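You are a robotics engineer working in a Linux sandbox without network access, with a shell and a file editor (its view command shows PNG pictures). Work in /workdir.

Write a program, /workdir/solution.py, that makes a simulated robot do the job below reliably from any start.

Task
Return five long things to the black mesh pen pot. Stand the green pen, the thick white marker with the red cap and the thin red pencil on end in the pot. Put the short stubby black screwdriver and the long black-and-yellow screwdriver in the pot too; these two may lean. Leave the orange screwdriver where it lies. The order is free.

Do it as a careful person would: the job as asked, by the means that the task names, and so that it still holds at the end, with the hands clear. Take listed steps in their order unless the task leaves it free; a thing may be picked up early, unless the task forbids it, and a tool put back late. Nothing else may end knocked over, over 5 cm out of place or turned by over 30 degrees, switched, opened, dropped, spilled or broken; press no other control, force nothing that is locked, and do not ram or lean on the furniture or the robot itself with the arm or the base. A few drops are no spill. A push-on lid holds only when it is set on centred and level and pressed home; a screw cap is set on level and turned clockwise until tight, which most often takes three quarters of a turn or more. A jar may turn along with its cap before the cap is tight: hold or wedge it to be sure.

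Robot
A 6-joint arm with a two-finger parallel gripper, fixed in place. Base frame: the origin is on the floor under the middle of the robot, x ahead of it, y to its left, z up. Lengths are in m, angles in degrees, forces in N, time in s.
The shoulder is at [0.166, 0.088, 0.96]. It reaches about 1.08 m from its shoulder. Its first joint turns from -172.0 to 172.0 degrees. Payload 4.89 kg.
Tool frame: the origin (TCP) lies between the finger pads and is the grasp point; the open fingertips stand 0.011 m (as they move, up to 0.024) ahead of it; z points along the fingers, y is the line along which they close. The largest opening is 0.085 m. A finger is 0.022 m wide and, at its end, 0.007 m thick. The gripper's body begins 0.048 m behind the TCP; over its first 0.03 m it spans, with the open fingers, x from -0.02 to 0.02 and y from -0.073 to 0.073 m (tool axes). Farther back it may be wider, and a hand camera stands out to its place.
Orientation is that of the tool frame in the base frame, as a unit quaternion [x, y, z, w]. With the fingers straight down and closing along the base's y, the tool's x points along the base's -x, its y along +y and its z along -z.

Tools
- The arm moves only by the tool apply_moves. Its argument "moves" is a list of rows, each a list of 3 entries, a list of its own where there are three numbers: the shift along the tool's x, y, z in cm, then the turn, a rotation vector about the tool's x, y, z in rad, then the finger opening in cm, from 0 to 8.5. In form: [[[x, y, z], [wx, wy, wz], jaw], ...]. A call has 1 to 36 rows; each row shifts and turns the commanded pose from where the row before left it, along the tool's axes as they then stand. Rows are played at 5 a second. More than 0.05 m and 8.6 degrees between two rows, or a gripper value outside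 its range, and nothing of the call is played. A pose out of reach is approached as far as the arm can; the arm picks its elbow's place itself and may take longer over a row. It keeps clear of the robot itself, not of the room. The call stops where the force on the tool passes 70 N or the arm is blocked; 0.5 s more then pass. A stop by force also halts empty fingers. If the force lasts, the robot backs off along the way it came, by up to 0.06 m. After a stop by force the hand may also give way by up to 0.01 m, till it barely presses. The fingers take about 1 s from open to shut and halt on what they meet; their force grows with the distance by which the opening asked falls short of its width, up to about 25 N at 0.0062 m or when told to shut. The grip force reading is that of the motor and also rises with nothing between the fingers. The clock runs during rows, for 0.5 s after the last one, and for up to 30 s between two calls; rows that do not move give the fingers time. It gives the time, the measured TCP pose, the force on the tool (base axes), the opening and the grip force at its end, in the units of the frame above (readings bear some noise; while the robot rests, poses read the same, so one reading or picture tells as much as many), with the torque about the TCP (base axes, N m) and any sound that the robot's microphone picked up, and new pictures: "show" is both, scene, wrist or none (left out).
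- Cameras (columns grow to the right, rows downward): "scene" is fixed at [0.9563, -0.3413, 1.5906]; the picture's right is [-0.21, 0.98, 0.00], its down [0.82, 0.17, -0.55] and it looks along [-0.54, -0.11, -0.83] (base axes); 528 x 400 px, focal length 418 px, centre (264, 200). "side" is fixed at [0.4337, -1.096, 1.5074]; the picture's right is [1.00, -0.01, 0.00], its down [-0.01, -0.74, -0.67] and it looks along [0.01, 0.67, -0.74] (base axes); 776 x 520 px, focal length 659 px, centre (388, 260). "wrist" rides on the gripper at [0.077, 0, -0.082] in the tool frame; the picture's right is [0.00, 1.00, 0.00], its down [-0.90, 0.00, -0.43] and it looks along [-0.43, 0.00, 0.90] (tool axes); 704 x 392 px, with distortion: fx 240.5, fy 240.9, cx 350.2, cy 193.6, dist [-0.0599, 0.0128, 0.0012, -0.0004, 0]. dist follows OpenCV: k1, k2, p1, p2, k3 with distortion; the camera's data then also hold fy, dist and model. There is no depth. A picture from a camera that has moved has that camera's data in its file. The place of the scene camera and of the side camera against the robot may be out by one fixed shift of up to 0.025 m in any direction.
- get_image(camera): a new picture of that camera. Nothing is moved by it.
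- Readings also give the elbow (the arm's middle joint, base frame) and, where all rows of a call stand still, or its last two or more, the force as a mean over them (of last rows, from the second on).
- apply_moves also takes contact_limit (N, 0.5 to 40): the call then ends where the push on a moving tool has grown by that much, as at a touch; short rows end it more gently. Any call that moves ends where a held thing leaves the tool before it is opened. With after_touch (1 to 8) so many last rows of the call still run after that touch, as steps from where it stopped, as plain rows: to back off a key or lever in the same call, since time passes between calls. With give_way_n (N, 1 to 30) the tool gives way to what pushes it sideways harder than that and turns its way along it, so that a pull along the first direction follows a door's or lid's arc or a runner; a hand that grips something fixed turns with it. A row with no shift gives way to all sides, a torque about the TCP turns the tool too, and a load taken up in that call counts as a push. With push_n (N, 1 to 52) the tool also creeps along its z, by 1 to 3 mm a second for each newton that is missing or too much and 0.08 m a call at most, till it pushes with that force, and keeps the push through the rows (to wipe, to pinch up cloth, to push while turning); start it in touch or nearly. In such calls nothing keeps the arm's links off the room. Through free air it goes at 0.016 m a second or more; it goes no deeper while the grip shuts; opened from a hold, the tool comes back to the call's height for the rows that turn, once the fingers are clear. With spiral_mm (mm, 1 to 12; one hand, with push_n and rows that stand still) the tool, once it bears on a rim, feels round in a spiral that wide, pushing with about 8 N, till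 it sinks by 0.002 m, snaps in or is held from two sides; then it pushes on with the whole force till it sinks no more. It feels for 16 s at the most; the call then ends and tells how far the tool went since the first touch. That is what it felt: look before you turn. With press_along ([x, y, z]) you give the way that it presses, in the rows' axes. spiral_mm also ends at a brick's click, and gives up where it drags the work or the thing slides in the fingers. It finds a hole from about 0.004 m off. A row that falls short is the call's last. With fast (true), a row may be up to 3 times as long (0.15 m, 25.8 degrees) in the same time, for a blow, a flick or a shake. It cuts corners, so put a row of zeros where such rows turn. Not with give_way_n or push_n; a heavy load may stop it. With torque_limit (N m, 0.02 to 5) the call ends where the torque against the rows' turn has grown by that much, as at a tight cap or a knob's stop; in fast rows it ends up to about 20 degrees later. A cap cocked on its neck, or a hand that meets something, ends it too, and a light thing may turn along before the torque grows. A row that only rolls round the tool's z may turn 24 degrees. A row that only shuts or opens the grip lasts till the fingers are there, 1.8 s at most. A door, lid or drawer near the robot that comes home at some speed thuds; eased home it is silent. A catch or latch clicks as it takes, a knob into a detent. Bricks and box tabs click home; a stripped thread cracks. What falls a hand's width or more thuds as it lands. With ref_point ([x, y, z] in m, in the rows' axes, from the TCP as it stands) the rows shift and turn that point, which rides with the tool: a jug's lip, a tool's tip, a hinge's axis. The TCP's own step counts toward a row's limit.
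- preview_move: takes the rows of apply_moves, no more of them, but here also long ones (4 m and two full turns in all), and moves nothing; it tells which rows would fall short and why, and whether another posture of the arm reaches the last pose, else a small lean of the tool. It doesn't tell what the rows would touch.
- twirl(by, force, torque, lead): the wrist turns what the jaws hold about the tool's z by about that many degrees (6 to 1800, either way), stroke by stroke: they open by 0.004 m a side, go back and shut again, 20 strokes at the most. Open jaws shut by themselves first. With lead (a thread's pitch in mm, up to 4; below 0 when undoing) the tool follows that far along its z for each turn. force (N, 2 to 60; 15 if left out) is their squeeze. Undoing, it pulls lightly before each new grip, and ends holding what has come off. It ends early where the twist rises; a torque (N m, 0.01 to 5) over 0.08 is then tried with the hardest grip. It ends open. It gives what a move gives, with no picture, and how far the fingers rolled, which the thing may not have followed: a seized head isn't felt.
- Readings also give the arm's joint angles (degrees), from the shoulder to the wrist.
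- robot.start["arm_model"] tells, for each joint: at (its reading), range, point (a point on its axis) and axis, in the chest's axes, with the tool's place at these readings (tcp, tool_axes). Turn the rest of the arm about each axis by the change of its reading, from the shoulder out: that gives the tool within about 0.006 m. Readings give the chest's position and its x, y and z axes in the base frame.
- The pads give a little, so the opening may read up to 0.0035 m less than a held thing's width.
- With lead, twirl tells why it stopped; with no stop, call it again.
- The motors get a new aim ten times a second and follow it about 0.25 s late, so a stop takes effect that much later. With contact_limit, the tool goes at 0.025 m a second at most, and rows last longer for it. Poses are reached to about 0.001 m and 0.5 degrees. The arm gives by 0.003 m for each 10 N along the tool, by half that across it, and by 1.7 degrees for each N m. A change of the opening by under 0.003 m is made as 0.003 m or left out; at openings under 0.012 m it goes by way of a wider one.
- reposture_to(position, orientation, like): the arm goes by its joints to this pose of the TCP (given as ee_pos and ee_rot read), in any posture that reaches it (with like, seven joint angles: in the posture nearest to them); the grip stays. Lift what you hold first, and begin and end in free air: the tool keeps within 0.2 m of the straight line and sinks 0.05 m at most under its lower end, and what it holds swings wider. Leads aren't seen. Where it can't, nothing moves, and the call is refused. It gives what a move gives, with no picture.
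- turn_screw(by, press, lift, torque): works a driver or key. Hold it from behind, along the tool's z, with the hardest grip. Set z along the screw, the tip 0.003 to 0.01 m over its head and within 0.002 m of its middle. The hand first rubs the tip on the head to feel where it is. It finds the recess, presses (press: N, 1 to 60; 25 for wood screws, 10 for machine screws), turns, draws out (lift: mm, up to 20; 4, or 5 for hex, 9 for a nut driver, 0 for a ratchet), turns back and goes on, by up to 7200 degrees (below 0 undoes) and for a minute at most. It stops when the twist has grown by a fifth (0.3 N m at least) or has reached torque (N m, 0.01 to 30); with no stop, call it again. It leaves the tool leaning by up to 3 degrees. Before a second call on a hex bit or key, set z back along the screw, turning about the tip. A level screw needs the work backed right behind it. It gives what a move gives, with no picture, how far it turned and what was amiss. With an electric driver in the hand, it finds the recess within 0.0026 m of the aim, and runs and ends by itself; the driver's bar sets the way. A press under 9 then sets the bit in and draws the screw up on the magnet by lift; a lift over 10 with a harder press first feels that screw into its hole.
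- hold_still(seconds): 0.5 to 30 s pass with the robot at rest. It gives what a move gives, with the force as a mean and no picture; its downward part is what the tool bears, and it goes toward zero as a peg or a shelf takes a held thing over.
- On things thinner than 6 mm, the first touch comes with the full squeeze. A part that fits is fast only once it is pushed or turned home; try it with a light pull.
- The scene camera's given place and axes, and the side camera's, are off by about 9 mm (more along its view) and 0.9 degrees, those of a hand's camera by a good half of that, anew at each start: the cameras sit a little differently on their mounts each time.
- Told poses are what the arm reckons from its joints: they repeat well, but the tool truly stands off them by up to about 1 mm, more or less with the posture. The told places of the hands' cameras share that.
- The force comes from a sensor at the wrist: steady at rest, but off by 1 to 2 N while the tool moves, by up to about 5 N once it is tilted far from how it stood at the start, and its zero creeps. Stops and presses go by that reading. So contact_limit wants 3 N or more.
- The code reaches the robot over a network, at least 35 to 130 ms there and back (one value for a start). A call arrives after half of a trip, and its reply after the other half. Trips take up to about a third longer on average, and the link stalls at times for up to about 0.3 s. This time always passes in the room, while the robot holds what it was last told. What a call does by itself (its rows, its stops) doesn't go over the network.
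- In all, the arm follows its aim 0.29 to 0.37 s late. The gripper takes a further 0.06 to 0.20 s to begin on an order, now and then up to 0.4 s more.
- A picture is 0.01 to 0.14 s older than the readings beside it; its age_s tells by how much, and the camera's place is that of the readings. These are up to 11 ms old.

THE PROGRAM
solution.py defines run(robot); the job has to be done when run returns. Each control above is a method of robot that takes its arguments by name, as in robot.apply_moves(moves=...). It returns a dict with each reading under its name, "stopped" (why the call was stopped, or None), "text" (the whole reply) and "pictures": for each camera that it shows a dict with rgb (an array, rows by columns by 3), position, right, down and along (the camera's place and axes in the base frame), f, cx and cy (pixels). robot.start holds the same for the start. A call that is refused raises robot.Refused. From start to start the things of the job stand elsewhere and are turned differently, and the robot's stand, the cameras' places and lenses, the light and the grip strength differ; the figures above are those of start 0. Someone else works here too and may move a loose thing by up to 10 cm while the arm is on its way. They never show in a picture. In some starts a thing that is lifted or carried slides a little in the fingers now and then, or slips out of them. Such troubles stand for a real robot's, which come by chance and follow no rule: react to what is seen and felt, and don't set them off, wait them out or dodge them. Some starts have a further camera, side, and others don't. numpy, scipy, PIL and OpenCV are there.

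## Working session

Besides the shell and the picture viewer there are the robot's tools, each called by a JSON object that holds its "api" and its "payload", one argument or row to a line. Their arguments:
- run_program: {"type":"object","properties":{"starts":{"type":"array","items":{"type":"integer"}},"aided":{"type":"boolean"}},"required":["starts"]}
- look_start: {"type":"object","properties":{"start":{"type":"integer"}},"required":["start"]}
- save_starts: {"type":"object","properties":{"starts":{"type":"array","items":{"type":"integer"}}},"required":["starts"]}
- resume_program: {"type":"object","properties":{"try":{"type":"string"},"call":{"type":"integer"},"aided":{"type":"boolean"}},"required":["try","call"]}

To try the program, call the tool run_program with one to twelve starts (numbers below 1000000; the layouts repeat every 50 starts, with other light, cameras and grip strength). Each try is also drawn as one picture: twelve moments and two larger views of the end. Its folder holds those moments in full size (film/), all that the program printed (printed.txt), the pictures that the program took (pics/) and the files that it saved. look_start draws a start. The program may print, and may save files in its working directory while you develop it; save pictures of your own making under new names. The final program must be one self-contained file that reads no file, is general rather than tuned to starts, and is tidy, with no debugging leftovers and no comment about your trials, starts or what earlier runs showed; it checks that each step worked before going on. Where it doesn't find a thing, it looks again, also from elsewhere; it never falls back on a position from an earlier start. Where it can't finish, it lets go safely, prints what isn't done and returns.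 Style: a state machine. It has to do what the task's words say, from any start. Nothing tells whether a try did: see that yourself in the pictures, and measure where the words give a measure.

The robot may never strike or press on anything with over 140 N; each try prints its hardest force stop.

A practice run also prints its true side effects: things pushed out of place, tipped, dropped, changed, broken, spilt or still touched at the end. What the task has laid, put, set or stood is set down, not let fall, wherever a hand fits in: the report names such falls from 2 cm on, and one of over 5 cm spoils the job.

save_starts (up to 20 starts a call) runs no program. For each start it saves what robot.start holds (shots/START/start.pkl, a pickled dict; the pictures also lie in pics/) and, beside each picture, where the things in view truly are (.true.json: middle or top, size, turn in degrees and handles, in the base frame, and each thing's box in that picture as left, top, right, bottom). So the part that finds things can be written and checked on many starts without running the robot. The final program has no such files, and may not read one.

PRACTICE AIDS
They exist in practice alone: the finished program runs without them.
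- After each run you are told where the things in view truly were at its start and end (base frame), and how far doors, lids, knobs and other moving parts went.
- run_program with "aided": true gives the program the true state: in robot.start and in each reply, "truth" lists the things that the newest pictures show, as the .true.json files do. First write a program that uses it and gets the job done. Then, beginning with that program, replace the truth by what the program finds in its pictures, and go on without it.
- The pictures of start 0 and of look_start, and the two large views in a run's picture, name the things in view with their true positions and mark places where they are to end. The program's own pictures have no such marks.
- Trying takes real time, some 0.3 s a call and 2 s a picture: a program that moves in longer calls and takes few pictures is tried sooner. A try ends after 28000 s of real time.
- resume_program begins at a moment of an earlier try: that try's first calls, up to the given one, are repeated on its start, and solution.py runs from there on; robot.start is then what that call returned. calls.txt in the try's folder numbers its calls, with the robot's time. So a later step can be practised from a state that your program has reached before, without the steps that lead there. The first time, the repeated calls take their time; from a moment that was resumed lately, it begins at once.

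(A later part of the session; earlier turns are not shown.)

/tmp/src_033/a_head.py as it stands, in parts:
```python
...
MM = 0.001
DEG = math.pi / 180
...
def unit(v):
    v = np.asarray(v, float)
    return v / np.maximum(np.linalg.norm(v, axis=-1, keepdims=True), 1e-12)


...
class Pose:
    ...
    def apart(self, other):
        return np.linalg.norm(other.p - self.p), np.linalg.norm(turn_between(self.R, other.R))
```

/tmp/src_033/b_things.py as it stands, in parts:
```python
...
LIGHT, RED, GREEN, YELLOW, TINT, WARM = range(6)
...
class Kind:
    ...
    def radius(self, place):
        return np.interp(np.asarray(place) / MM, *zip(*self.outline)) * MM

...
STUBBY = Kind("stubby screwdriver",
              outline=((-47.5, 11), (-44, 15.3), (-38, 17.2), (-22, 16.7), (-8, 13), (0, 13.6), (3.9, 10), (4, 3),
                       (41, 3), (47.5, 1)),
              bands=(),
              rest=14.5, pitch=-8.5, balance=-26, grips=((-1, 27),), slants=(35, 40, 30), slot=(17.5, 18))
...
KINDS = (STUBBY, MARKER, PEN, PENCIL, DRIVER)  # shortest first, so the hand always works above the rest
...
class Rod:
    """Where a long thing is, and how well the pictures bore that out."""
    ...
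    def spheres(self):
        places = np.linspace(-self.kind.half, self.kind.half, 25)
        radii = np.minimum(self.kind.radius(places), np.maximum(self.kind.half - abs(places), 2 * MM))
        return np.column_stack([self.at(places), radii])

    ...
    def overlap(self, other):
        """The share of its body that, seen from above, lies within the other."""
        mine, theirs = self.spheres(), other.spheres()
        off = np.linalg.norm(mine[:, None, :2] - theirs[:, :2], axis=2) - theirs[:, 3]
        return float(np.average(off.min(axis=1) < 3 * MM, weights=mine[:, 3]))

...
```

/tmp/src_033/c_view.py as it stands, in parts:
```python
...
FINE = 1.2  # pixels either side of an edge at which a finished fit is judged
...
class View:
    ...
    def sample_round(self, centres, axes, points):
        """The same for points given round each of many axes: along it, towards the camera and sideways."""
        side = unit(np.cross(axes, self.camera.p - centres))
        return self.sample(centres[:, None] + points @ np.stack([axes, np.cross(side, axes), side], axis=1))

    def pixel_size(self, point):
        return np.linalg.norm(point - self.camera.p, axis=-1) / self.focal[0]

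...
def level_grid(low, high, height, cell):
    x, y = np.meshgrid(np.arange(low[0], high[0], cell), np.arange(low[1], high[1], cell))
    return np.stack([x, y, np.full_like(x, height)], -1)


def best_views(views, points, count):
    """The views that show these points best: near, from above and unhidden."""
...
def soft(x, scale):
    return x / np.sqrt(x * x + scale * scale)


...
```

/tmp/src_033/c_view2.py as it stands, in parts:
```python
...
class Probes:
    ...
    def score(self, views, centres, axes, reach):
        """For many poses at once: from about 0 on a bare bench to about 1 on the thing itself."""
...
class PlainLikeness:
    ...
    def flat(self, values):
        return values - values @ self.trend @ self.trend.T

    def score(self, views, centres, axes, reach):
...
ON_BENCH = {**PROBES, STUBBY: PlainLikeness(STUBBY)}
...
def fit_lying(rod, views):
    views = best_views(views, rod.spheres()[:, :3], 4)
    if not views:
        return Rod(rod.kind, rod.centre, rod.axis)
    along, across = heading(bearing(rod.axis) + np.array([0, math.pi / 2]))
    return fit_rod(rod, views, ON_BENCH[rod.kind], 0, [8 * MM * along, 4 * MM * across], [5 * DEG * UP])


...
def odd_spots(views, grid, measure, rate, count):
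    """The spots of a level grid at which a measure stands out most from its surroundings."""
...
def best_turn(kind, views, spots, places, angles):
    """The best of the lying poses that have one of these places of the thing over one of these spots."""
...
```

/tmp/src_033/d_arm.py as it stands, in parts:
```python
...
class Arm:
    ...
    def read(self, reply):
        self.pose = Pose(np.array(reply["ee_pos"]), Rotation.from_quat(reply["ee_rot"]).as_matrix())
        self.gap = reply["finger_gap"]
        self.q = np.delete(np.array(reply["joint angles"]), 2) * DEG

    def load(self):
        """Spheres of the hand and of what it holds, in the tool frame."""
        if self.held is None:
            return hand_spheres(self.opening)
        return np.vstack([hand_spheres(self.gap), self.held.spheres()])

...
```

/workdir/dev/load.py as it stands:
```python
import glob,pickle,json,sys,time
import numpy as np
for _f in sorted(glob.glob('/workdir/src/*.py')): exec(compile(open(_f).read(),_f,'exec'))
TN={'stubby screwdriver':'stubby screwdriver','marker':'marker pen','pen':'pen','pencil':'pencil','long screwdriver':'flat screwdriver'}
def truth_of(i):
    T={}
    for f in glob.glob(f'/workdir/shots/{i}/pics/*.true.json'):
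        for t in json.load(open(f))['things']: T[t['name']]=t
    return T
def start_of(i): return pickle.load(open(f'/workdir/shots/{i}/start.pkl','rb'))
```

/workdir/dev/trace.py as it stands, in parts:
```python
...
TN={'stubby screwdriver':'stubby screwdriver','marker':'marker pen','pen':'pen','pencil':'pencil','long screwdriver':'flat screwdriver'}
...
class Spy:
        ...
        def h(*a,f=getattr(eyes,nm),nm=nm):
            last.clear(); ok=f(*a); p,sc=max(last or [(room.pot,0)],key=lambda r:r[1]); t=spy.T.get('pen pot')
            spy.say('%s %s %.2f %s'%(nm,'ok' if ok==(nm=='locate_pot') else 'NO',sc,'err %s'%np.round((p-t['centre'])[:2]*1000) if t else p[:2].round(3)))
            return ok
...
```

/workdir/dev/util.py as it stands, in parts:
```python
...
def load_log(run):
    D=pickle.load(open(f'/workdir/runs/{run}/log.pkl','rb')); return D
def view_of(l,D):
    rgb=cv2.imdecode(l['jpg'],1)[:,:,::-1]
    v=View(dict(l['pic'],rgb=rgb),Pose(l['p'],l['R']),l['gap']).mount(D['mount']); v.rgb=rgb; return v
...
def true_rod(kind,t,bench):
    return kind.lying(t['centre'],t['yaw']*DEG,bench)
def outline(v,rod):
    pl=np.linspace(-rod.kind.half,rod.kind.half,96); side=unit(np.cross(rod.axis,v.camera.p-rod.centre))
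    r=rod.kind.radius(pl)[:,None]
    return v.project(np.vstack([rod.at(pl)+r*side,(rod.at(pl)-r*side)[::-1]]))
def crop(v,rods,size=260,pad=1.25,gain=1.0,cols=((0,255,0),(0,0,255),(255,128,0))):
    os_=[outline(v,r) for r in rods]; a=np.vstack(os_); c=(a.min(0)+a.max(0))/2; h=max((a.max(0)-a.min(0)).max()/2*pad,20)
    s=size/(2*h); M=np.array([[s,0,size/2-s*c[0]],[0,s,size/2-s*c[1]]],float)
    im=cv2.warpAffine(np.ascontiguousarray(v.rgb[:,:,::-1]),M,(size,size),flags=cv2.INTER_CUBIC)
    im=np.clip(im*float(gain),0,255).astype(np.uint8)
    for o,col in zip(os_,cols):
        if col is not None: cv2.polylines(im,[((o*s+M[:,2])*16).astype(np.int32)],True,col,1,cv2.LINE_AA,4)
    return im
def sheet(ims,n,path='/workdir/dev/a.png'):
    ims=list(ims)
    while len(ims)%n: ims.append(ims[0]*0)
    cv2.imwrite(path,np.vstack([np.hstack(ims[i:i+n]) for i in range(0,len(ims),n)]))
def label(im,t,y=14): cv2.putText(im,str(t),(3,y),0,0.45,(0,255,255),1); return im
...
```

View /workdir/dev/a.png

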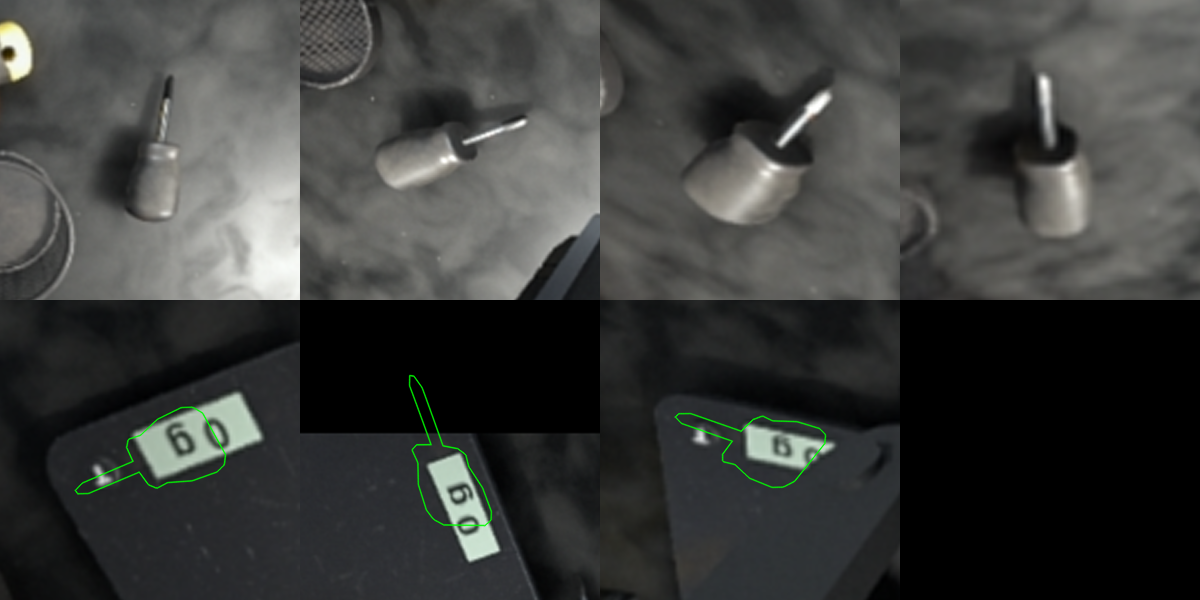

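```bash
cd /workdir && cat > dev/t_set.py <<'E'
exec(open('/workdir/dev/util.py').read())
part=int(sys.argv[1]); out=[]; ranks=[]
files=sorted(glob.glob('/workdir/runs/*/log.pkl'))[part::2]
rs=np.random.default_rng(part)
def many(views,bench,around,radius,count):
    grid=level_grid(around-radius,around+radius,bench+.0145,3*MM)
    spots=odd_spots(views,grid,warmth_in,lambda x:soft(x,.03),count)
    shifts = level_grid((-12 * MM,) * 2, (13 * MM,) * 2, 0, 6 * MM).reshape(-1, 3)
    G=[(i,best_turn(STUBBY,near,s+shifts,[-.026],np.arange(0,360,10)*DEG)) for i,s in enumerate(spots) for near in [best_views(views,s[None],2)] if near]
    return spots,G
for f in files:
    run=f.split('/')[-2]; D=pickle.load(open(f,'rb')); L=D['log']; bench=D['bench']
    if not L or 'truth' not in L[0]: continue
    groups=[]
    for st,g in itertools.groupby(enumerate(L),key=lambda il:(il[1]['state'],il[1]['kind'])):
        g=[i for i,_ in g]
        if st[0]=='survey': groups.append(('survey',g))
        elif st[0]=='search' and len(g)>=9 and sum(x[0]=='search' for x in groups)<1: groups.append(('search',g[-9:]))
        elif st[0]=='approach' and st[1]=='stubby screwdriver' and sum(x[0]=='single' for x in groups)<6: groups+= [('single',[i]) for i in g[:2]]
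    app=[i for i,l in enumerate(L) if l['state']=='approach' and l['kind']!='stubby screwdriver']
    groups+=[('other',[int(i)]) for i in rs.permutation(app)[:3]]
    for typ,g in groups:
        vs=[view_of(L[i],D) for i in g]; T={}
        for i in g: T.update(L[i]['truth'])
        if not T: continue
        t=T.get('stubby screwdriver'); tr=true_rod(STUBBY,t,bench) if t and .7<t['centre'][2]<.775 else None
        pot=np.append(T['pen pot']['centre'][:2],bench) if 'pen pot' in T else None
        if len(g)>1: c=np.array([.5,-.55,bench]); rad=.55; n=70
        else: c=np.append(L[g[0]]['p'][:2],bench); rad=.16; n=10
        spots,G=many(vs,bench,c,rad,n)
        if tr:
            ft=fit_lying(tr,vs)
            if ft.apart(tr)<.012 and best_views(vs,tr.spheres()[:,:3],4):
                out.append((run,typ,g,1,ft.centre,ft.axis,ft.score))
                hit=[i for i,x in G if x.apart(tr)<.025]
                order=sorted(G,key=lambda ig:-ig[1].score)
                ranks.append((run,typ,min(hit,default=99),min([j for j,(i,x) in enumerate(order) if x.apart(tr)<.025],default=99),ft.score))
        ch=[]
        for i,x in sorted(G,key=lambda ig:-ig[1].score):
            if tr and x.overlap(tr)>.2: continue
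            if pot is not None and np.hypot(*(x.centre-pot)[:2])<.045: continue
            if all(x.apart(y)>.015 for y in ch): ch.append(x)
        for x in ch[:(6 if len(g)>1 else 2)]:
            x=fit_lying(x,vs)
            if not(tr and x.overlap(tr)>.2): out.append((run,typ,g,0,x.centre,x.axis,x.score))
    pickle.dump((out,ranks),open('/tmp/set%d.pkl'%part,'wb'))
print('done')
E
export OMP_NUM_THREADS=1 OPENBLAS_NUM_THREADS=1; (python3 dev/t_set.py 0 > /tmp/s0.txt 2>&1 &) ; timeout 570 python3 dev/t_set.py 1; python3 -c "
import pickle
for p in (0,1):
    o,r=pickle.load(open('/tmp/set%d.pkl'%p,'rb')); print(len(o),len({x[0] for x in o}))"
```

```text
Traceback (most recent call last):
  File "/workdir/dev/t_set.py", line 12, in <module>
    run=f.split('/')[-2]; D=pickle.load(open(f,'rb')); L=D['log']; bench=D['bench']
                                                                         ~^^^^^^^^^
KeyError: 'bench'
Traceback (most recent call last):
  File "<string>", line 4, in <module>
    o,r=pickle.load(open('/tmp/set%d.pkl'%p,'rb')); print(len(o),len({x[0] for x in o}))
                    ~~~~^^^^^^^^^^^^^^^^^^^^^^^^^
FileNotFoundError: [Errno 2] No such file or directory: '/tmp/set0.pkl'
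```

```bash
cd /workdir && sed -i "s/L=D\['log'\]; bench=D\['bench'\]/L=D['log']; bench=D.get('bench')/; s/if not L or 'truth' not in L\[0\]: continue/if not bench or not L or 'truth' not in L[0] or 'jpg' not in L[0] or 'state' not in L[0]: continue/" dev/t_set.py
export OMP_NUM_THREADS=1 OPENBLAS_NUM_THREADS=1; python3 dev/t_set.py 0 > /tmp/s0.txt 2>&1 & 
cd /workdir; python3 dev/t_set.py 1; wait; cat /tmp/s0.txt; python3 -c "
import pickle
for p in (0,1):
    o,r=pickle.load(open('/tmp/set%d.pkl'%p,'rb')); print(len(o),len({x[0] for x in o}))"
```

```text
Still running in the background as job /tmp/bash_jobs.1000/1980c931591a (pid 10739).
```

```bash
cd /tmp/bash_jobs.1000/1980c931591a; cat stdout stderr | tail -30; ls -la /tmp/set*.pkl; cat /tmp/s0.txt; pgrep -af t_set
```

```text
done
Traceback (most recent call last):
  File "/workdir/dev/t_set.py", line 12, in <module>
    run=f.split('/')[-2]; D=pickle.load(open(f,'rb')); L=D['log']; bench=D.get('bench')
                                                         ~^^^^^^^
TypeError: list indices must be integers or slices, not str
Traceback (most recent call last):
  File "<string>", line 4, in <module>
    o,r=pickle.load(open('/tmp/set%d.pkl'%p,'rb')); print(len(o),len({x[0] for x in o}))
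                    ~~~~^^^^^^^^^^^^^^^^^^^^^^^^^
FileNotFoundError: [Errno 2] No such file or directory: '/tmp/set0.pkl'
-rw-r--r-- 1 agent agent 223424 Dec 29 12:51 /tmp/set1.pkl
Traceback (most recent call last):
  File "/workdir/dev/t_set.py", line 12, in <module>
    run=f.split('/')[-2]; D=pickle.load(open(f,'rb')); L=D['log']; bench=D.get('bench')
                                                         ~^^^^^^^
TypeError: list indices must be integers or slices, not str
```

```bash
cd /workdir && python3 - <<'E'
s=open('dev/t_set.py').read()
s=s.replace("D=pickle.load(open(f,'rb')); L=D['log']","D=pickle.load(open(f,'rb'))\n    if not isinstance(D,dict): continue\n    L=D['log']")
s=s.replace("[part::2]","[part::4]")
open('dev/t_set.py','w').write(s)
E
export OMP_NUM_THREADS=1 OPENBLAS_NUM_THREADS=1; python3 dev/t_set.py 0 > /tmp/s0.txt 2>&1 & 
cd /workdir; python3 dev/t_set.py 2; wait; cat /tmp/s0.txt; python3 -c "
import pickle
for p in (0,1,2):
    o,r=pickle.load(open('/tmp/set%d.pkl'%p,'rb')); print(len(o),len({x[0] for x in o}))"
```

```text
done
done
837 36
1594 72
745 35
```

```bash
cd /workdir && cat > dev/t_feat.py <<'E'
exec(open('/workdir/dev/util.py').read())
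O=[];RK=[]
for p in (0,1,2):
    o,r=pickle.load(open('/tmp/set%d.pkl'%p,'rb')); O+=o; RK+=r
J=ON_BENCH[STUBBY]
s,w=J.patch[:,0],J.patch[:,2]
core=(s>-.044)&(s<0)&(abs(w)<STUBBY.radius(s)-.003)
def feats(rod,views):
    tot=0;seen=0; centres,axes=rod.centre[None],rod.axis[None]; reach=FINE
    for view in views:
        pixel = float(view.pixel_size(centres[0]))
        beside = np.array([0, 0, 2.5 * MM + reach * pixel])
        parts = [J.line - beside, J.line, J.line + beside, *J.flanks, J.patch]
        values, clear = view.sample_round(centres, axes, np.vstack(parts))
        cuts = np.cumsum([len(part) for part in parts])[:-1]
        left, line, right, near, crest, far, patch = np.split(values, cuts, axis=1)
        ridge = soft(np.maximum(abs(2 * line - left - right) - abs(left - right), 0)[..., LIGHT], 0.3)
        grey = clear[:, cuts[-1]:] * (patch[..., TINT] < 0.15)
        usual = (grey * patch[..., WARM]).sum(axis=1, keepdims=True) / (grey.sum(axis=1, keepdims=True) + 1e-3)
        warmth = J.flat(grey * (patch[..., WARM] - usual)); glow = warmth.std(axis=1)
        Lg=patch[0,:,LIGHT]; out=~J.on_handle
        pts=np.array([[x,0,y] for x in np.arange(-40,-3,2)*MM for y in np.array([-8,-4,0,4,8])*MM]); cv=view.sample_round(centres,axes,pts)[0][0,:,LIGHT].reshape(-1,5)
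        cues = [warmth @ J.silhouette / np.hypot(glow, 0.008) / math.sqrt(len(J.patch)), glow,
                soft((crest - (near + far) / 2)[..., LIGHT], 0.2).mean(axis=1),
                ridge[:, J.on_shaft].mean(axis=1), ridge[:, ~J.on_shaft].mean(axis=1),
                (patch[:, J.on_handle, TINT] > 0.05).mean(axis=1), J.outline.score([view], centres, axes, reach),
                Lg[J.on_handle].mean()-Lg[out].mean(), Lg[core].mean(), Lg[core].std(), Lg[out].std(), patch[0,J.on_handle,GREEN].mean(),
                abs(np.diff(cv,axis=0)).mean(), abs(np.diff(crest[0,:,LIGHT])).mean(), Lg[J.on_handle].std(), crest[0,:,LIGHT].mean()-np.median(Lg[out]),
                patch[0,core,WARM].mean()-patch[0,out,WARM].mean(), abs(np.diff(near[0,:,LIGHT])).mean()/2+abs(np.diff(far[0,:,LIGHT])).mean()/2]
        cues=np.array([float(np.ravel(c)[0]) for c in cues])
        broadside = 1.05 - (axes @ unit(view.camera.p - centres[0])) ** 2
        weight = float((clear[:, :cuts[-1]].mean(axis=1) ** 6 * broadside ** 2 * MM / pixel)[0])
        tot=tot+weight*cues; seen+=weight
    return np.r_[tot/(seen+.03),seen]
NAMES='warm glow rounded shaft cord tint sharp bright level corestd outstd green rough crestrough hstd crestbright dwarm flankrough seen'.split()
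if __name__=='__main__':
    rows=[]
    for run,g in itertools.groupby(O,key=lambda o:o[0]):
        D=load_log(run); cache={}
        for o in g:
            for i in o[2]:
                if i not in cache: cache[i]=view_of(D['log'][i],D)
            rod=Rod(STUBBY,o[4],o[5]); vs=best_views([cache[i] for i in o[2]],rod.spheres()[:,:3],4)
            if vs: rows.append((o,feats(rod,vs)))
    pickle.dump(rows,open('/tmp/feat.pkl','wb'))
    for typ in('survey','search','single'):
        r=np.array([x[2:] for x in RK if x[1]==typ]); print(typ,len(r),'spot rank',np.sort(r[:,0])[-12:],'guess rank',np.sort(r[:,1])[-12:])
    print([x for x in RK if x[1]=='survey' and x[2]>15])
E
python3 dev/t_feat.py && python3 - <<'E'
import pickle,numpy as np
rows=pickle.load(open('/tmp/feat.pkl','rb'))
N='warm glow rounded shaft cord tint sharp bright level corestd outstd green rough crestrough hstd crestbright dwarm flankrough seen'.split()
X=np.array([r[1] for r in rows]); y=np.array([r[0][3] for r in rows]); S=np.array([r[0][6] for r in rows])
np.set_printoptions(precision=3,suppress=True,linewidth=160)
T=(y==1)&(S>.4); F=(y==0)&(S>.4); print(T.sum(),F.sum(),(y==1).sum())
for i,n in enumerate(N): print('%-11s'%n,np.percentile(X[T,i],[0,1,5,50,95,99,100]),'|',np.percentile(X[F,i],[0,10,25,50,75,90,100]))
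print(np.percentile(S[y==1],[0,1,2,5,10,25,50]),np.sort(S[y==0])[-30:])
E
```

```text
survey 141 spot rank [99. 99. 99. 99. 99. 99. 99. 99. 99. 99. 99. 99.] guess rank [99. 99. 99. 99. 99. 99. 99. 99. 99. 99. 99. 99.]
search 8 spot rank [ 1. 14. 16. 19. 39. 43. 99. 99.] guess rank [ 0.  0.  1.  5.  6. 18. 99. 99.]
single 372 spot rank [ 2.  2.  2.  2.  3.  3.  3.  4.  4.  5.  6. 99.] guess rank [ 0.  0.  0.  0.  0.  0.  1.  1.  1.  1.  2. 99.]
[('014_start10', 'survey', 99, 99, 0.682978019174378), ('014_start14', 'survey', 99, 99, 0.728725634264365), ('016_start20', 'survey', 99, 99, 0.7477763241477422), ('020_start54', 'survey', 62, 9, 0.6561415208225814), ('022_start70', 'survey', 99, 99, 0.7568209488921863), ('013_start3', 'survey', 99, 99, 0.6678364789949695), ('014_start15', 'survey', 99, 99, 0.772741900599277), ('014_start9', 'survey', 99, 99, 0.6900811764319718), ('015_start15', 'survey', 99, 99, 0.7737206028276999), ('017_start29', 'survey', 99, 99, 0.6873606432653622), ('017_start31', 'survey', 18, 0, 0.6401779589852803), ('019_start53', 'survey', 99, 99, 0.6382168155971857), ('020_start53', 'survey', 99, 99, 0.651021514137947), ('021_start59', 'survey', 99, 99, 0.631164410654997), ('021_start65', 'survey', 99, 99, 0.7435200986751421), ('023_start79', 'survey', 99, 99, 0.6756297813389844), ('029_start103', 'survey', 99, 99, 0.6715761561700769), ('030_start109', 'survey', 99, 99, 0.6223693127271847), ('030_start115', 'survey', 99, 99, 0.7348078461363703), ('031_start120', 'survey', 99, 99, 0.7496140738995283), ('032_start129', 'survey', 99, 99, 0.6861023031813915), ('033_start131', 'survey', 30, 0, 0.7175404515448182), ('013_start2', 'survey', 99, 99, 0.6790196840786423), ('019_start52', 'survey', 99, 99, 0.7206181774194247), ('021_start60', 'survey', 99, 99, 0.6934737748843491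), ('021_start64', 'survey', 99, 99, 0.7306625306761189), ('029_start102', 'survey', 99, 99, 0.7005553503498106), ('030_start110', 'survey', 99, 99, 0.6911041823355126), ('030_start114', 'survey', 99, 99, 0.7207872911664521), ('033_start132', 'survey', 99, 99, 0.6096421975044432)]
523 669 526
warm        [-0.127  0.018  0.302  0.605  0.857  0.891  0.902] | [-0.149  0.185  0.339  0.45   0.547  0.615  0.739]
glow        [0.016 0.017 0.019 0.036 0.057 0.061 0.072] | [0.009 0.019 0.023 0.029 0.039 0.055 0.072]
rounded     [0.36  0.614 0.759 0.892 0.934 0.945 0.951] | [0.054 0.576 0.686 0.804 0.862 0.902 0.956]
shaft       [0.389 0.505 0.644 0.867 0.957 0.964 0.973] | [0.    0.167 0.289 0.437 0.711 0.855 0.948]
cord        [0.    0.    0.002 0.026 0.094 0.145 0.26 ] | [0.    0.003 0.011 0.025 0.052 0.089 0.173]
tint        [0.    0.    0.    0.    0.    0.011 0.027] | [0.    0.    0.    0.    0.    0.017 0.125]
sharp       [0.178 0.337 0.381 0.618 0.796 0.857 0.886] | [-0.088  0.167  0.215  0.272  0.33   0.382  0.549]
bright      [-0.258 -0.189 -0.079  0.319  0.657  0.747  0.806] | [-0.189  0.008  0.086  0.258  0.548  0.717  0.883]
level       [3.387 3.998 4.271 4.575 4.883 4.949 5.07 ] | [3.125 3.685 3.939 4.314 4.689 4.915 5.317]
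corestd     [0.113 0.13  0.145 0.218 0.33  0.375 0.452] | [0.048 0.139 0.191 0.275 0.363 0.453 0.812]
outstd      [0.122 0.147 0.17  0.301 0.531 0.619 0.682] | [0.096 0.224 0.284 0.368 0.486 0.649 0.826]
green       [0.    0.    0.    0.    0.    0.    0.001] | [0.    0.    0.    0.    0.    0.016 0.047]
rough       [0.019 0.022 0.024 0.036 0.061 0.07  0.099] | [0.005 0.016 0.022 0.033 0.07  0.118 0.372]
crestrough  [0.019 0.023 0.028 0.061 0.127 0.162 0.22 ] | [0.001 0.02  0.034 0.051 0.133 0.227 0.572]
hstd        [0.178 0.184 0.215 0.293 0.394 0.43  0.497] | [0.098 0.178 0.24  0.355 0.435 0.515 0.883]
crestbright [-0.174 -0.081  0.03   0.452  0.796  0.92   0.995] | [-0.091  0.087  0.176  0.358  0.889  1.005  1.362]
dwarm       [-0.043 -0.011  0.015  0.051  0.105  0.113  0.119] | [-0.105  0.009  0.025  0.035  0.044  0.06   0.108]
flankrough  [0.036 0.043 0.049 0.076 0.125 0.144 0.213] | [0.012 0.047 0.06  0.08  0.111 0.174 0.28 ]
seen        [0.183 0.515 0.89  1.285 2.199 2.707 2.902] | [0.097 0.219 0.32  0.602 0.886 1.183 2.286]
[0.317 0.45  0.544 0.592 0.62  0.678 0.736] [0.549 0.55  0.554 0.554 0.554 0.555 0.555 0.555 0.559 0.562 0.568 0.574 0.574 0.575 0.585 0.585 0.589 0.593 0.594 0.601 0.608 0.609 0.615 0.625 0.632 0.635
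 0.641 0.642 0.658 0.688]
```

```bash
cd /workdir && cat > dev/t_top.py <<'E'
exec(open('/workdir/dev/util.py').read())
rows=pickle.load(open('/tmp/feat.pkl','rb'))
F=sorted([r for r in rows if r[0][3]==0],key=lambda r:-r[0][6])[:48]; ims=[]
for o,x in F:
    D=load_log(o[0]); rod=Rod(STUBBY,o[4],o[5]); v=best_views([view_of(D['log'][i],D) for i in o[2]],rod.spheres()[:,:3],1)[0]
    ims.append(label(label(crop(v,[rod],150,1.6,1.3),'%s %s'%(o[0][:3]+o[0][9:],o[1][:3])),'%.2f s%.2f'%(o[6],x[-1]),145))
sheet(ims,8)
for run in ('014_start10','030_start109','033_start132'):
    D=load_log(run); print([l['truth']['stubby screwdriver']['centre'] for l in D['log'][:9] if 'stubby screwdriver' in l['truth']][:1])
E
python3 dev/t_top.py
```

```text
[[0.434, 0.486, 0.766]]
[[0.646, 0.606, 0.766]]
[[0.374, -0.681, 0.766]]
```

View /workdir/dev/a.png

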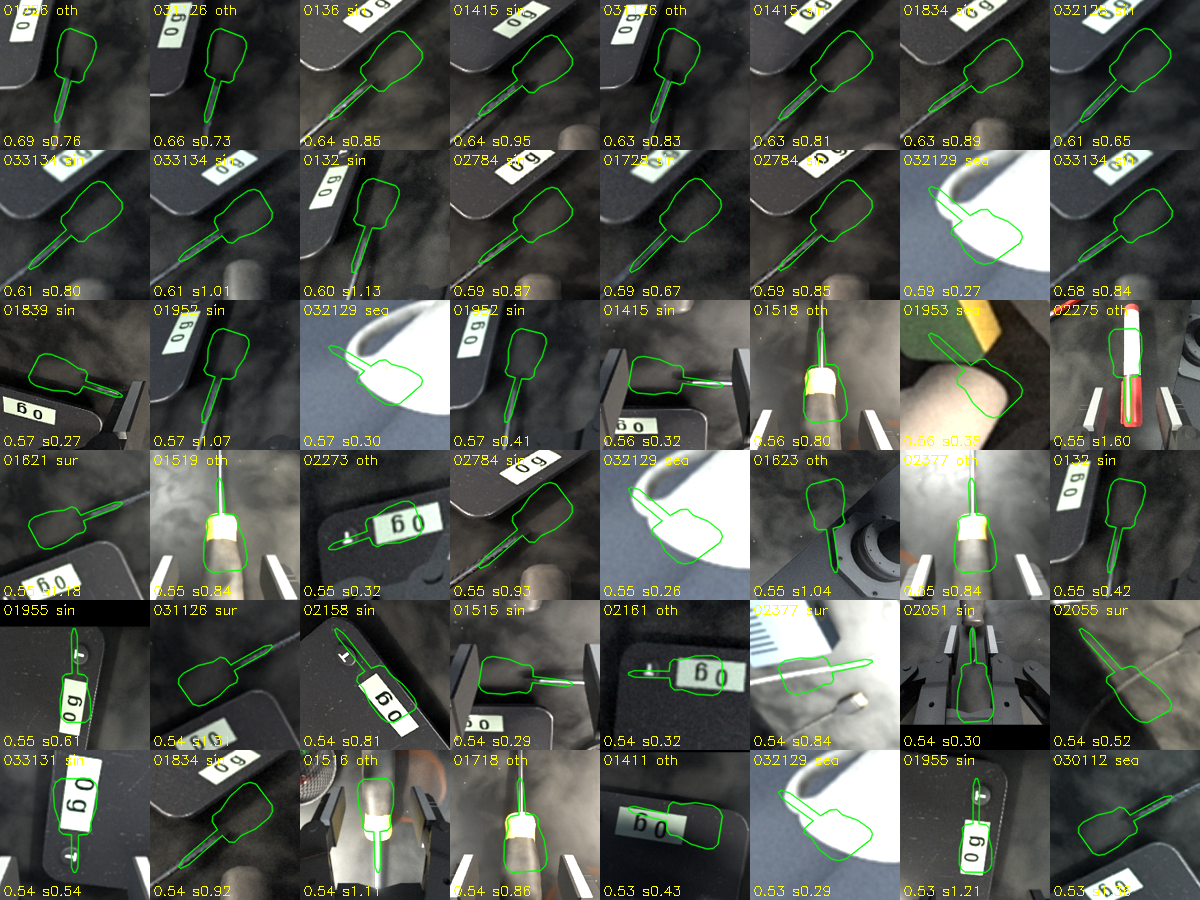

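```bash
cd /workdir && grep -n "stub" runs/033_start132/trace.txt | head -4; cat > dev/t_lr.py <<'E'
import pickle,numpy as np,sys
from scipy.optimize import minimize
rows=pickle.load(open('/tmp/feat.pkl','rb'))
N='warm glow rounded shaft cord tint sharp bright level corestd outstd green rough crestrough hstd crestbright dwarm flankrough seen'.split()
X=np.array([r[1] for r in rows]); y=np.array([r[0][3] for r in rows]); S=np.array([r[0][6] for r in rows])
np.set_printoptions(precision=3,suppress=True,linewidth=160)
d=dict(zip(N,X.T)); h=lambda x:np.maximum(x,0)
F=dict(d); F.update(glow_h=h(d['glow']-.06),tint_h=h(d['tint']-.03),rough_h=h(d['rough']-.06),hstd_h=h(d['hstd']-.38),corestd_h=h(d['corestd']-.3),level_h=h(d['level']-4.9),level_l=h(4.3-d['level']),cb_h=h(d['crestbright']-.8),sharp_l=h(.4-d['sharp']),shaft_l=h(.6-d['shaft']),round_l=h(.7-d['rounded']),crough_h=h(d['crestrough']-.13))
def report(z,name):
    t=np.sort(z[y==1]); f=z[y==0]; print('%-60s'%name,'false above true pct 0.5/1/2/5:',[int((f>t[int(p*len(t))]).sum()) for p in(.005,.01,.02,.05)])
def fit(names,lam=.02):
    A=np.column_stack([F[n] for n in names]); m,s=A.mean(0),A.std(0); B=(A-m)/s
    def L(w):
        z=B@w[1:]+w[0]; p=1/(1+np.exp(-z)); wt=np.where(y==1,3,1)
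        return (wt*(np.logaddexp(0,z)-y*z)).sum()+lam*10*w[1:]@w[1:], np.r_[(wt*(p-y)).sum(),B.T@(wt*(p-y))+lam*20*w[1:]]
    r=minimize(L,np.zeros(len(names)+1),jac=True); w=r.x[1:]/s; return r.fun,w,r.x[0]-w@m,A@w
if __name__=='__main__':
    report(S,'old'); base='warm rounded shaft cord sharp glow_h tint_h'.split()
    f,w,b,z=fit(base); report(z,'refit %.0f'%f); print(dict(zip(base,w.round(1))))
    for _ in range(5):
        c=sorted((fit(base+[n])[0],n) for n in F if n not in base and n!='seen'); print([(round(a),n) for a,n in c[:5]]); base.append(c[0][1])
        f,w,b,z=fit(base); report(z,'+'+base[-1]); 
    print({k:float(v) for k,v in zip(base,w.round(1))},b)
E
python3 dev/t_lr.py
```

```text
6:  20    40 survey   locate stub 0.61 [ 0.374 -0.682] err 1 0 0 yaw -0
8:  22    55 approach locate stub 0.87 [ 0.373 -0.682] err 1 -1 0 yaw -1
9:  25    61 approach locate stub 0.91 [ 0.373 -0.683] err 2 -1 0 yaw -1
10:  26    62 approach stub end 1 slant 90 potting 0 -> take
old                                                          false above true pct 0.5/1/2/5: [711, 350, 36, 13]
refit 220                                                    false above true pct 0.5/1/2/5: [253, 168, 41, 10]
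{'warm': np.float64(3.5), 'rounded': np.float64(6.9), 'shaft': np.float64(6.7), 'cord': np.float64(-20.6), 'sharp': np.float64(20.5), 'glow_h': np.float64(36.2), 'tint_h': np.float64(-235.8)}
[(186, 'level_l'), (198, 'cb_h'), (199, 'shaft_l'), (203, 'level'), (206, 'crestbright')]
+level_l                                                     false above true pct 0.5/1/2/5: [263, 128, 16, 3]
[(158, 'cb_h'), (168, 'rough_h'), (168, 'crough_h'), (169, 'crestbright'), (169, 'green')]
+cb_h                                                        false above true pct 0.5/1/2/5: [155, 71, 14, 5]
[(151, 'level_h'), (151, 'rough_h'), (152, 'shaft_l'), (152, 'crough_h'), (155, 'green')]
+level_h                                                     false above true pct 0.5/1/2/5: [142, 67, 11, 3]
[(143, 'rough_h'), (144, 'crough_h'), (145, 'shaft_l'), (148, 'green'), (149, 'flankrough')]
+rough_h                                                     false above true pct 0.5/1/2/5: [118, 49, 11, 3]
[(113, 'rough'), (116, 'crestrough'), (135, 'shaft_l'), (137, 'corestd'), (138, 'hstd')]
+rough                                                       false above true pct 0.5/1/2/5: [38, 27, 3, 2]
{'warm': 3.1, 'rounded': 7.9, 'shaft': 5.8, 'cord': -10.4, 'sharp': 22.3, 'glow_h': -82.2, 'tint_h': -306.8, 'level_l': -7.0, 'cb_h': -30.5, 'level_h': -20.7, 'rough_h': -212.5, 'rough': 101.6} -21.587519346774577
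```

```bash
cd /workdir && cat > dev/t_top.py <<'E'
exec(open('/workdir/dev/util.py').read())
exec(open('/workdir/dev/t_lr.py').read().split("if __name__")[0])
Z=eval(sys.argv[1],dict(F,h=h,S=S)); report(Z,'Z'); print('true',np.percentile(Z[y==1],[0,1,2,5,10,25,50]),'false',np.percentile(Z[y==0],[50,90,95,99,100]))
ims=[]
for i in list(np.where(y==1)[0][np.argsort(Z[y==1])][:16])+list(np.where(y==0)[0][np.argsort(-Z[y==0])][:24]):
    o,x=rows[i]; D=load_log(o[0]); rod=Rod(STUBBY,o[4],o[5]); v=best_views([view_of(D['log'][j],D) for j in o[2]],rod.spheres()[:,:3],1)[0]
    ims.append(label(label(crop(v,[rod],150,1.6,1.3,((0,255,0) if y[i] else (0,0,255),)),'%s %s'%(o[0][:3]+' '+o[0][9:],o[1][:3])),'%.2f was %.2f'%(Z[i],o[6]),145))
sheet(ims,8)
E
python3 dev/t_top.py "0.15*warm+0.2*rounded+0.2*shaft+0.5*sharp-0.5*cord-3*glow_h-1.5*tint_h-0.6*cb_h-3*h(rough-.065)-0.15*level_l-0.5*level_h"
```

```text
Z                                                            false above true pct 0.5/1/2/5: [245, 71, 16, 2]
true [0.253 0.446 0.502 0.556 0.595 0.654 0.724] false [0.245 0.377 0.415 0.483 0.583]
```

View /workdir/dev/a.png

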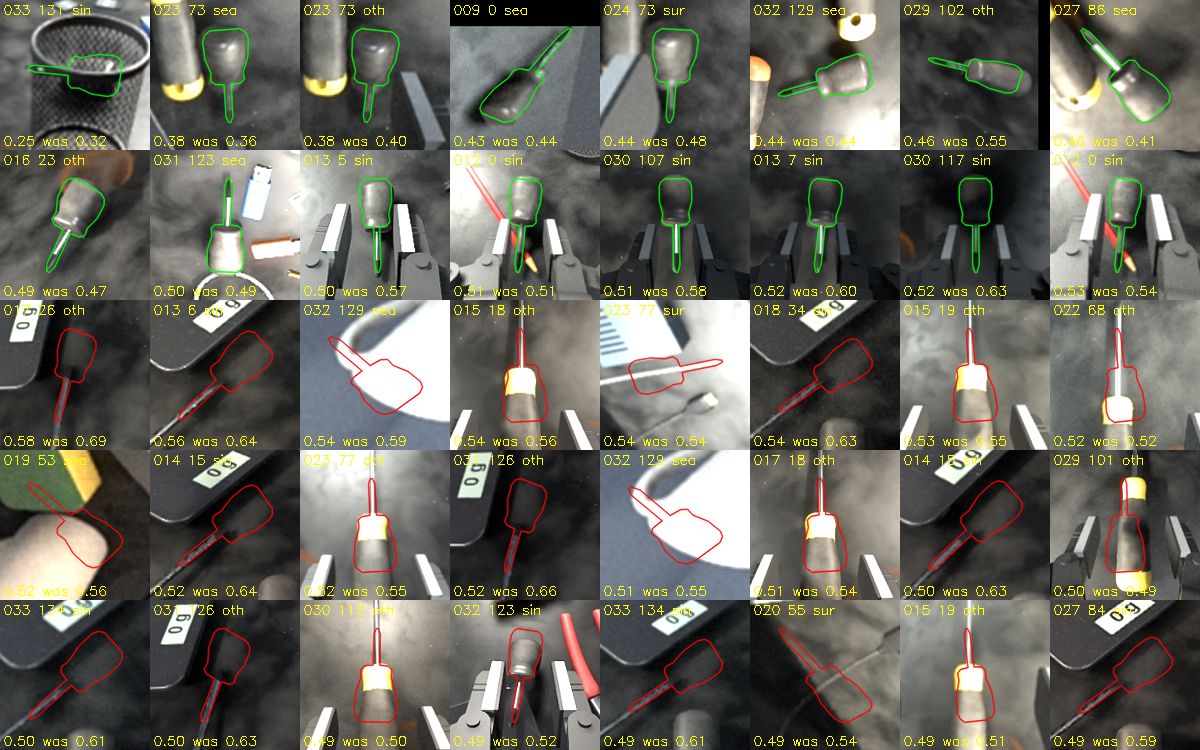

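```bash
cd /workdir && cat > /tmp/v.py <<'E'
exec(open('/workdir/dev/util.py').read())
exec(open('/workdir/dev/t_lr.py').read().split("if __name__")[0])
import os
if not os.path.exists('/tmp/ov.pkl'):
    OV=[]
    for run,g in itertools.groupby(rows,key=lambda r:r[0][0]):
        D=load_log(run)
        for o,x in g:
            T={}
            for i in o[2]: T.update(D['log'][i]['truth'])
            rod=Rod(STUBBY,o[4],o[5]); a=b=0
            for k in KINDS[1:]:
                t=T.get(TN[k.name])
                if t and t['centre'][2]<.78:
                    ot=true_rod(k,t,D['bench']); mine,th=rod.spheres(),ot.spheres(); off=np.linalg.norm(mine[:,None,:2]-th[:,:2],axis=2)-th[:,3]
                    a=max(a,rod.overlap(ot)); b=max(b,(off.min(1)<.003).mean())
            OV.append((a,b))
    pickle.dump(np.array(OV),open('/tmp/ov.pkl','wb'))
OV=pickle.load(open('/tmp/ov.pkl','rb')); E=dict(F,h=h,S=S,ow=OV[:,0],ou=OV[:,1])
b="0.15*warm+0.2*rounded+0.2*shaft+0.5*sharp-0.5*cord-3*glow_h-1.5*tint_h"
for e in ["S-.35*ow","S-.35*ou",b+"-.35*ou",b+"-.35*ou-.6*cb_h",b+"-.35*ou-.6*cb_h-3*h(rough-.065)",b+"-.35*ou-.6*cb_h-1.5*h(crestrough-.13)",b+"-.35*ou-.6*cb_h-1.5*h(crestrough-.13)-.15*level_l",b+"-.35*ou-.6*cb_h-1.5*h(crestrough-.13)-.5*level_h",b+"-.35*ou-.6*cb_h-1.5*h(crestrough-.13)-5*green"]:
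    Z=eval(e,E); report(Z,e.replace(b,'b')); print('     true',np.percentile(Z[y==1],[1,2,5,10,50]),'false>.44:',(Z[y==0]>.44).sum(),'>.5:',(Z[y==0]>.5).sum(),Z[y==0].max().round(2))
E
python3 /tmp/v.py
```

```text
S-.35*ow                                                     false above true pct 0.5/1/2/5: [577, 273, 52, 7]
     true [0.45  0.53  0.592 0.62  0.736] false>.44: 282 >.5: 91 0.64
S-.35*ou                                                     false above true pct 0.5/1/2/5: [566, 266, 116, 0]
     true [0.443 0.516 0.592 0.62  0.736] false>.44: 272 >.5: 79 0.59
b-.35*ou                                                     false above true pct 0.5/1/2/5: [240, 163, 34, 0]
     true [0.443 0.498 0.568 0.608 0.726] false>.44: 177 >.5: 28 0.56
b-.35*ou-.6*cb_h                                             false above true pct 0.5/1/2/5: [166, 105, 21, 0]
     true [0.443 0.498 0.568 0.607 0.724] false>.44: 114 >.5: 18 0.56
b-.35*ou-.6*cb_h-3*h(rough-.065)                             false above true pct 0.5/1/2/5: [137, 87, 20, 0]
     true [0.443 0.498 0.568 0.607 0.724] false>.44: 94 >.5: 17 0.56
b-.35*ou-.6*cb_h-1.5*h(crestrough-.13)                       false above true pct 0.5/1/2/5: [137, 89, 21, 0]
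     true [0.443 0.498 0.565 0.599 0.723] false>.44: 96 >.5: 18 0.56
b-.35*ou-.6*cb_h-1.5*h(crestrough-.13)-.15*level_l           false above true pct 0.5/1/2/5: [165, 46, 7, 1]
     true [0.44  0.495 0.553 0.596 0.723] false>.44: 46 >.5: 7 0.56
b-.35*ou-.6*cb_h-1.5*h(crestrough-.13)-.5*level_h            false above true pct 0.5/1/2/5: [136, 88, 18, 0]
     true [0.443 0.498 0.562 0.596 0.723] false>.44: 95 >.5: 15 0.55
b-.35*ou-.6*cb_h-1.5*h(crestrough-.13)-5*green               false above true pct 0.5/1/2/5: [137, 89, 20, 0]
     true [0.443 0.498 0.565 0.599 0.723] false>.44: 95 >.5: 17 0.56
```

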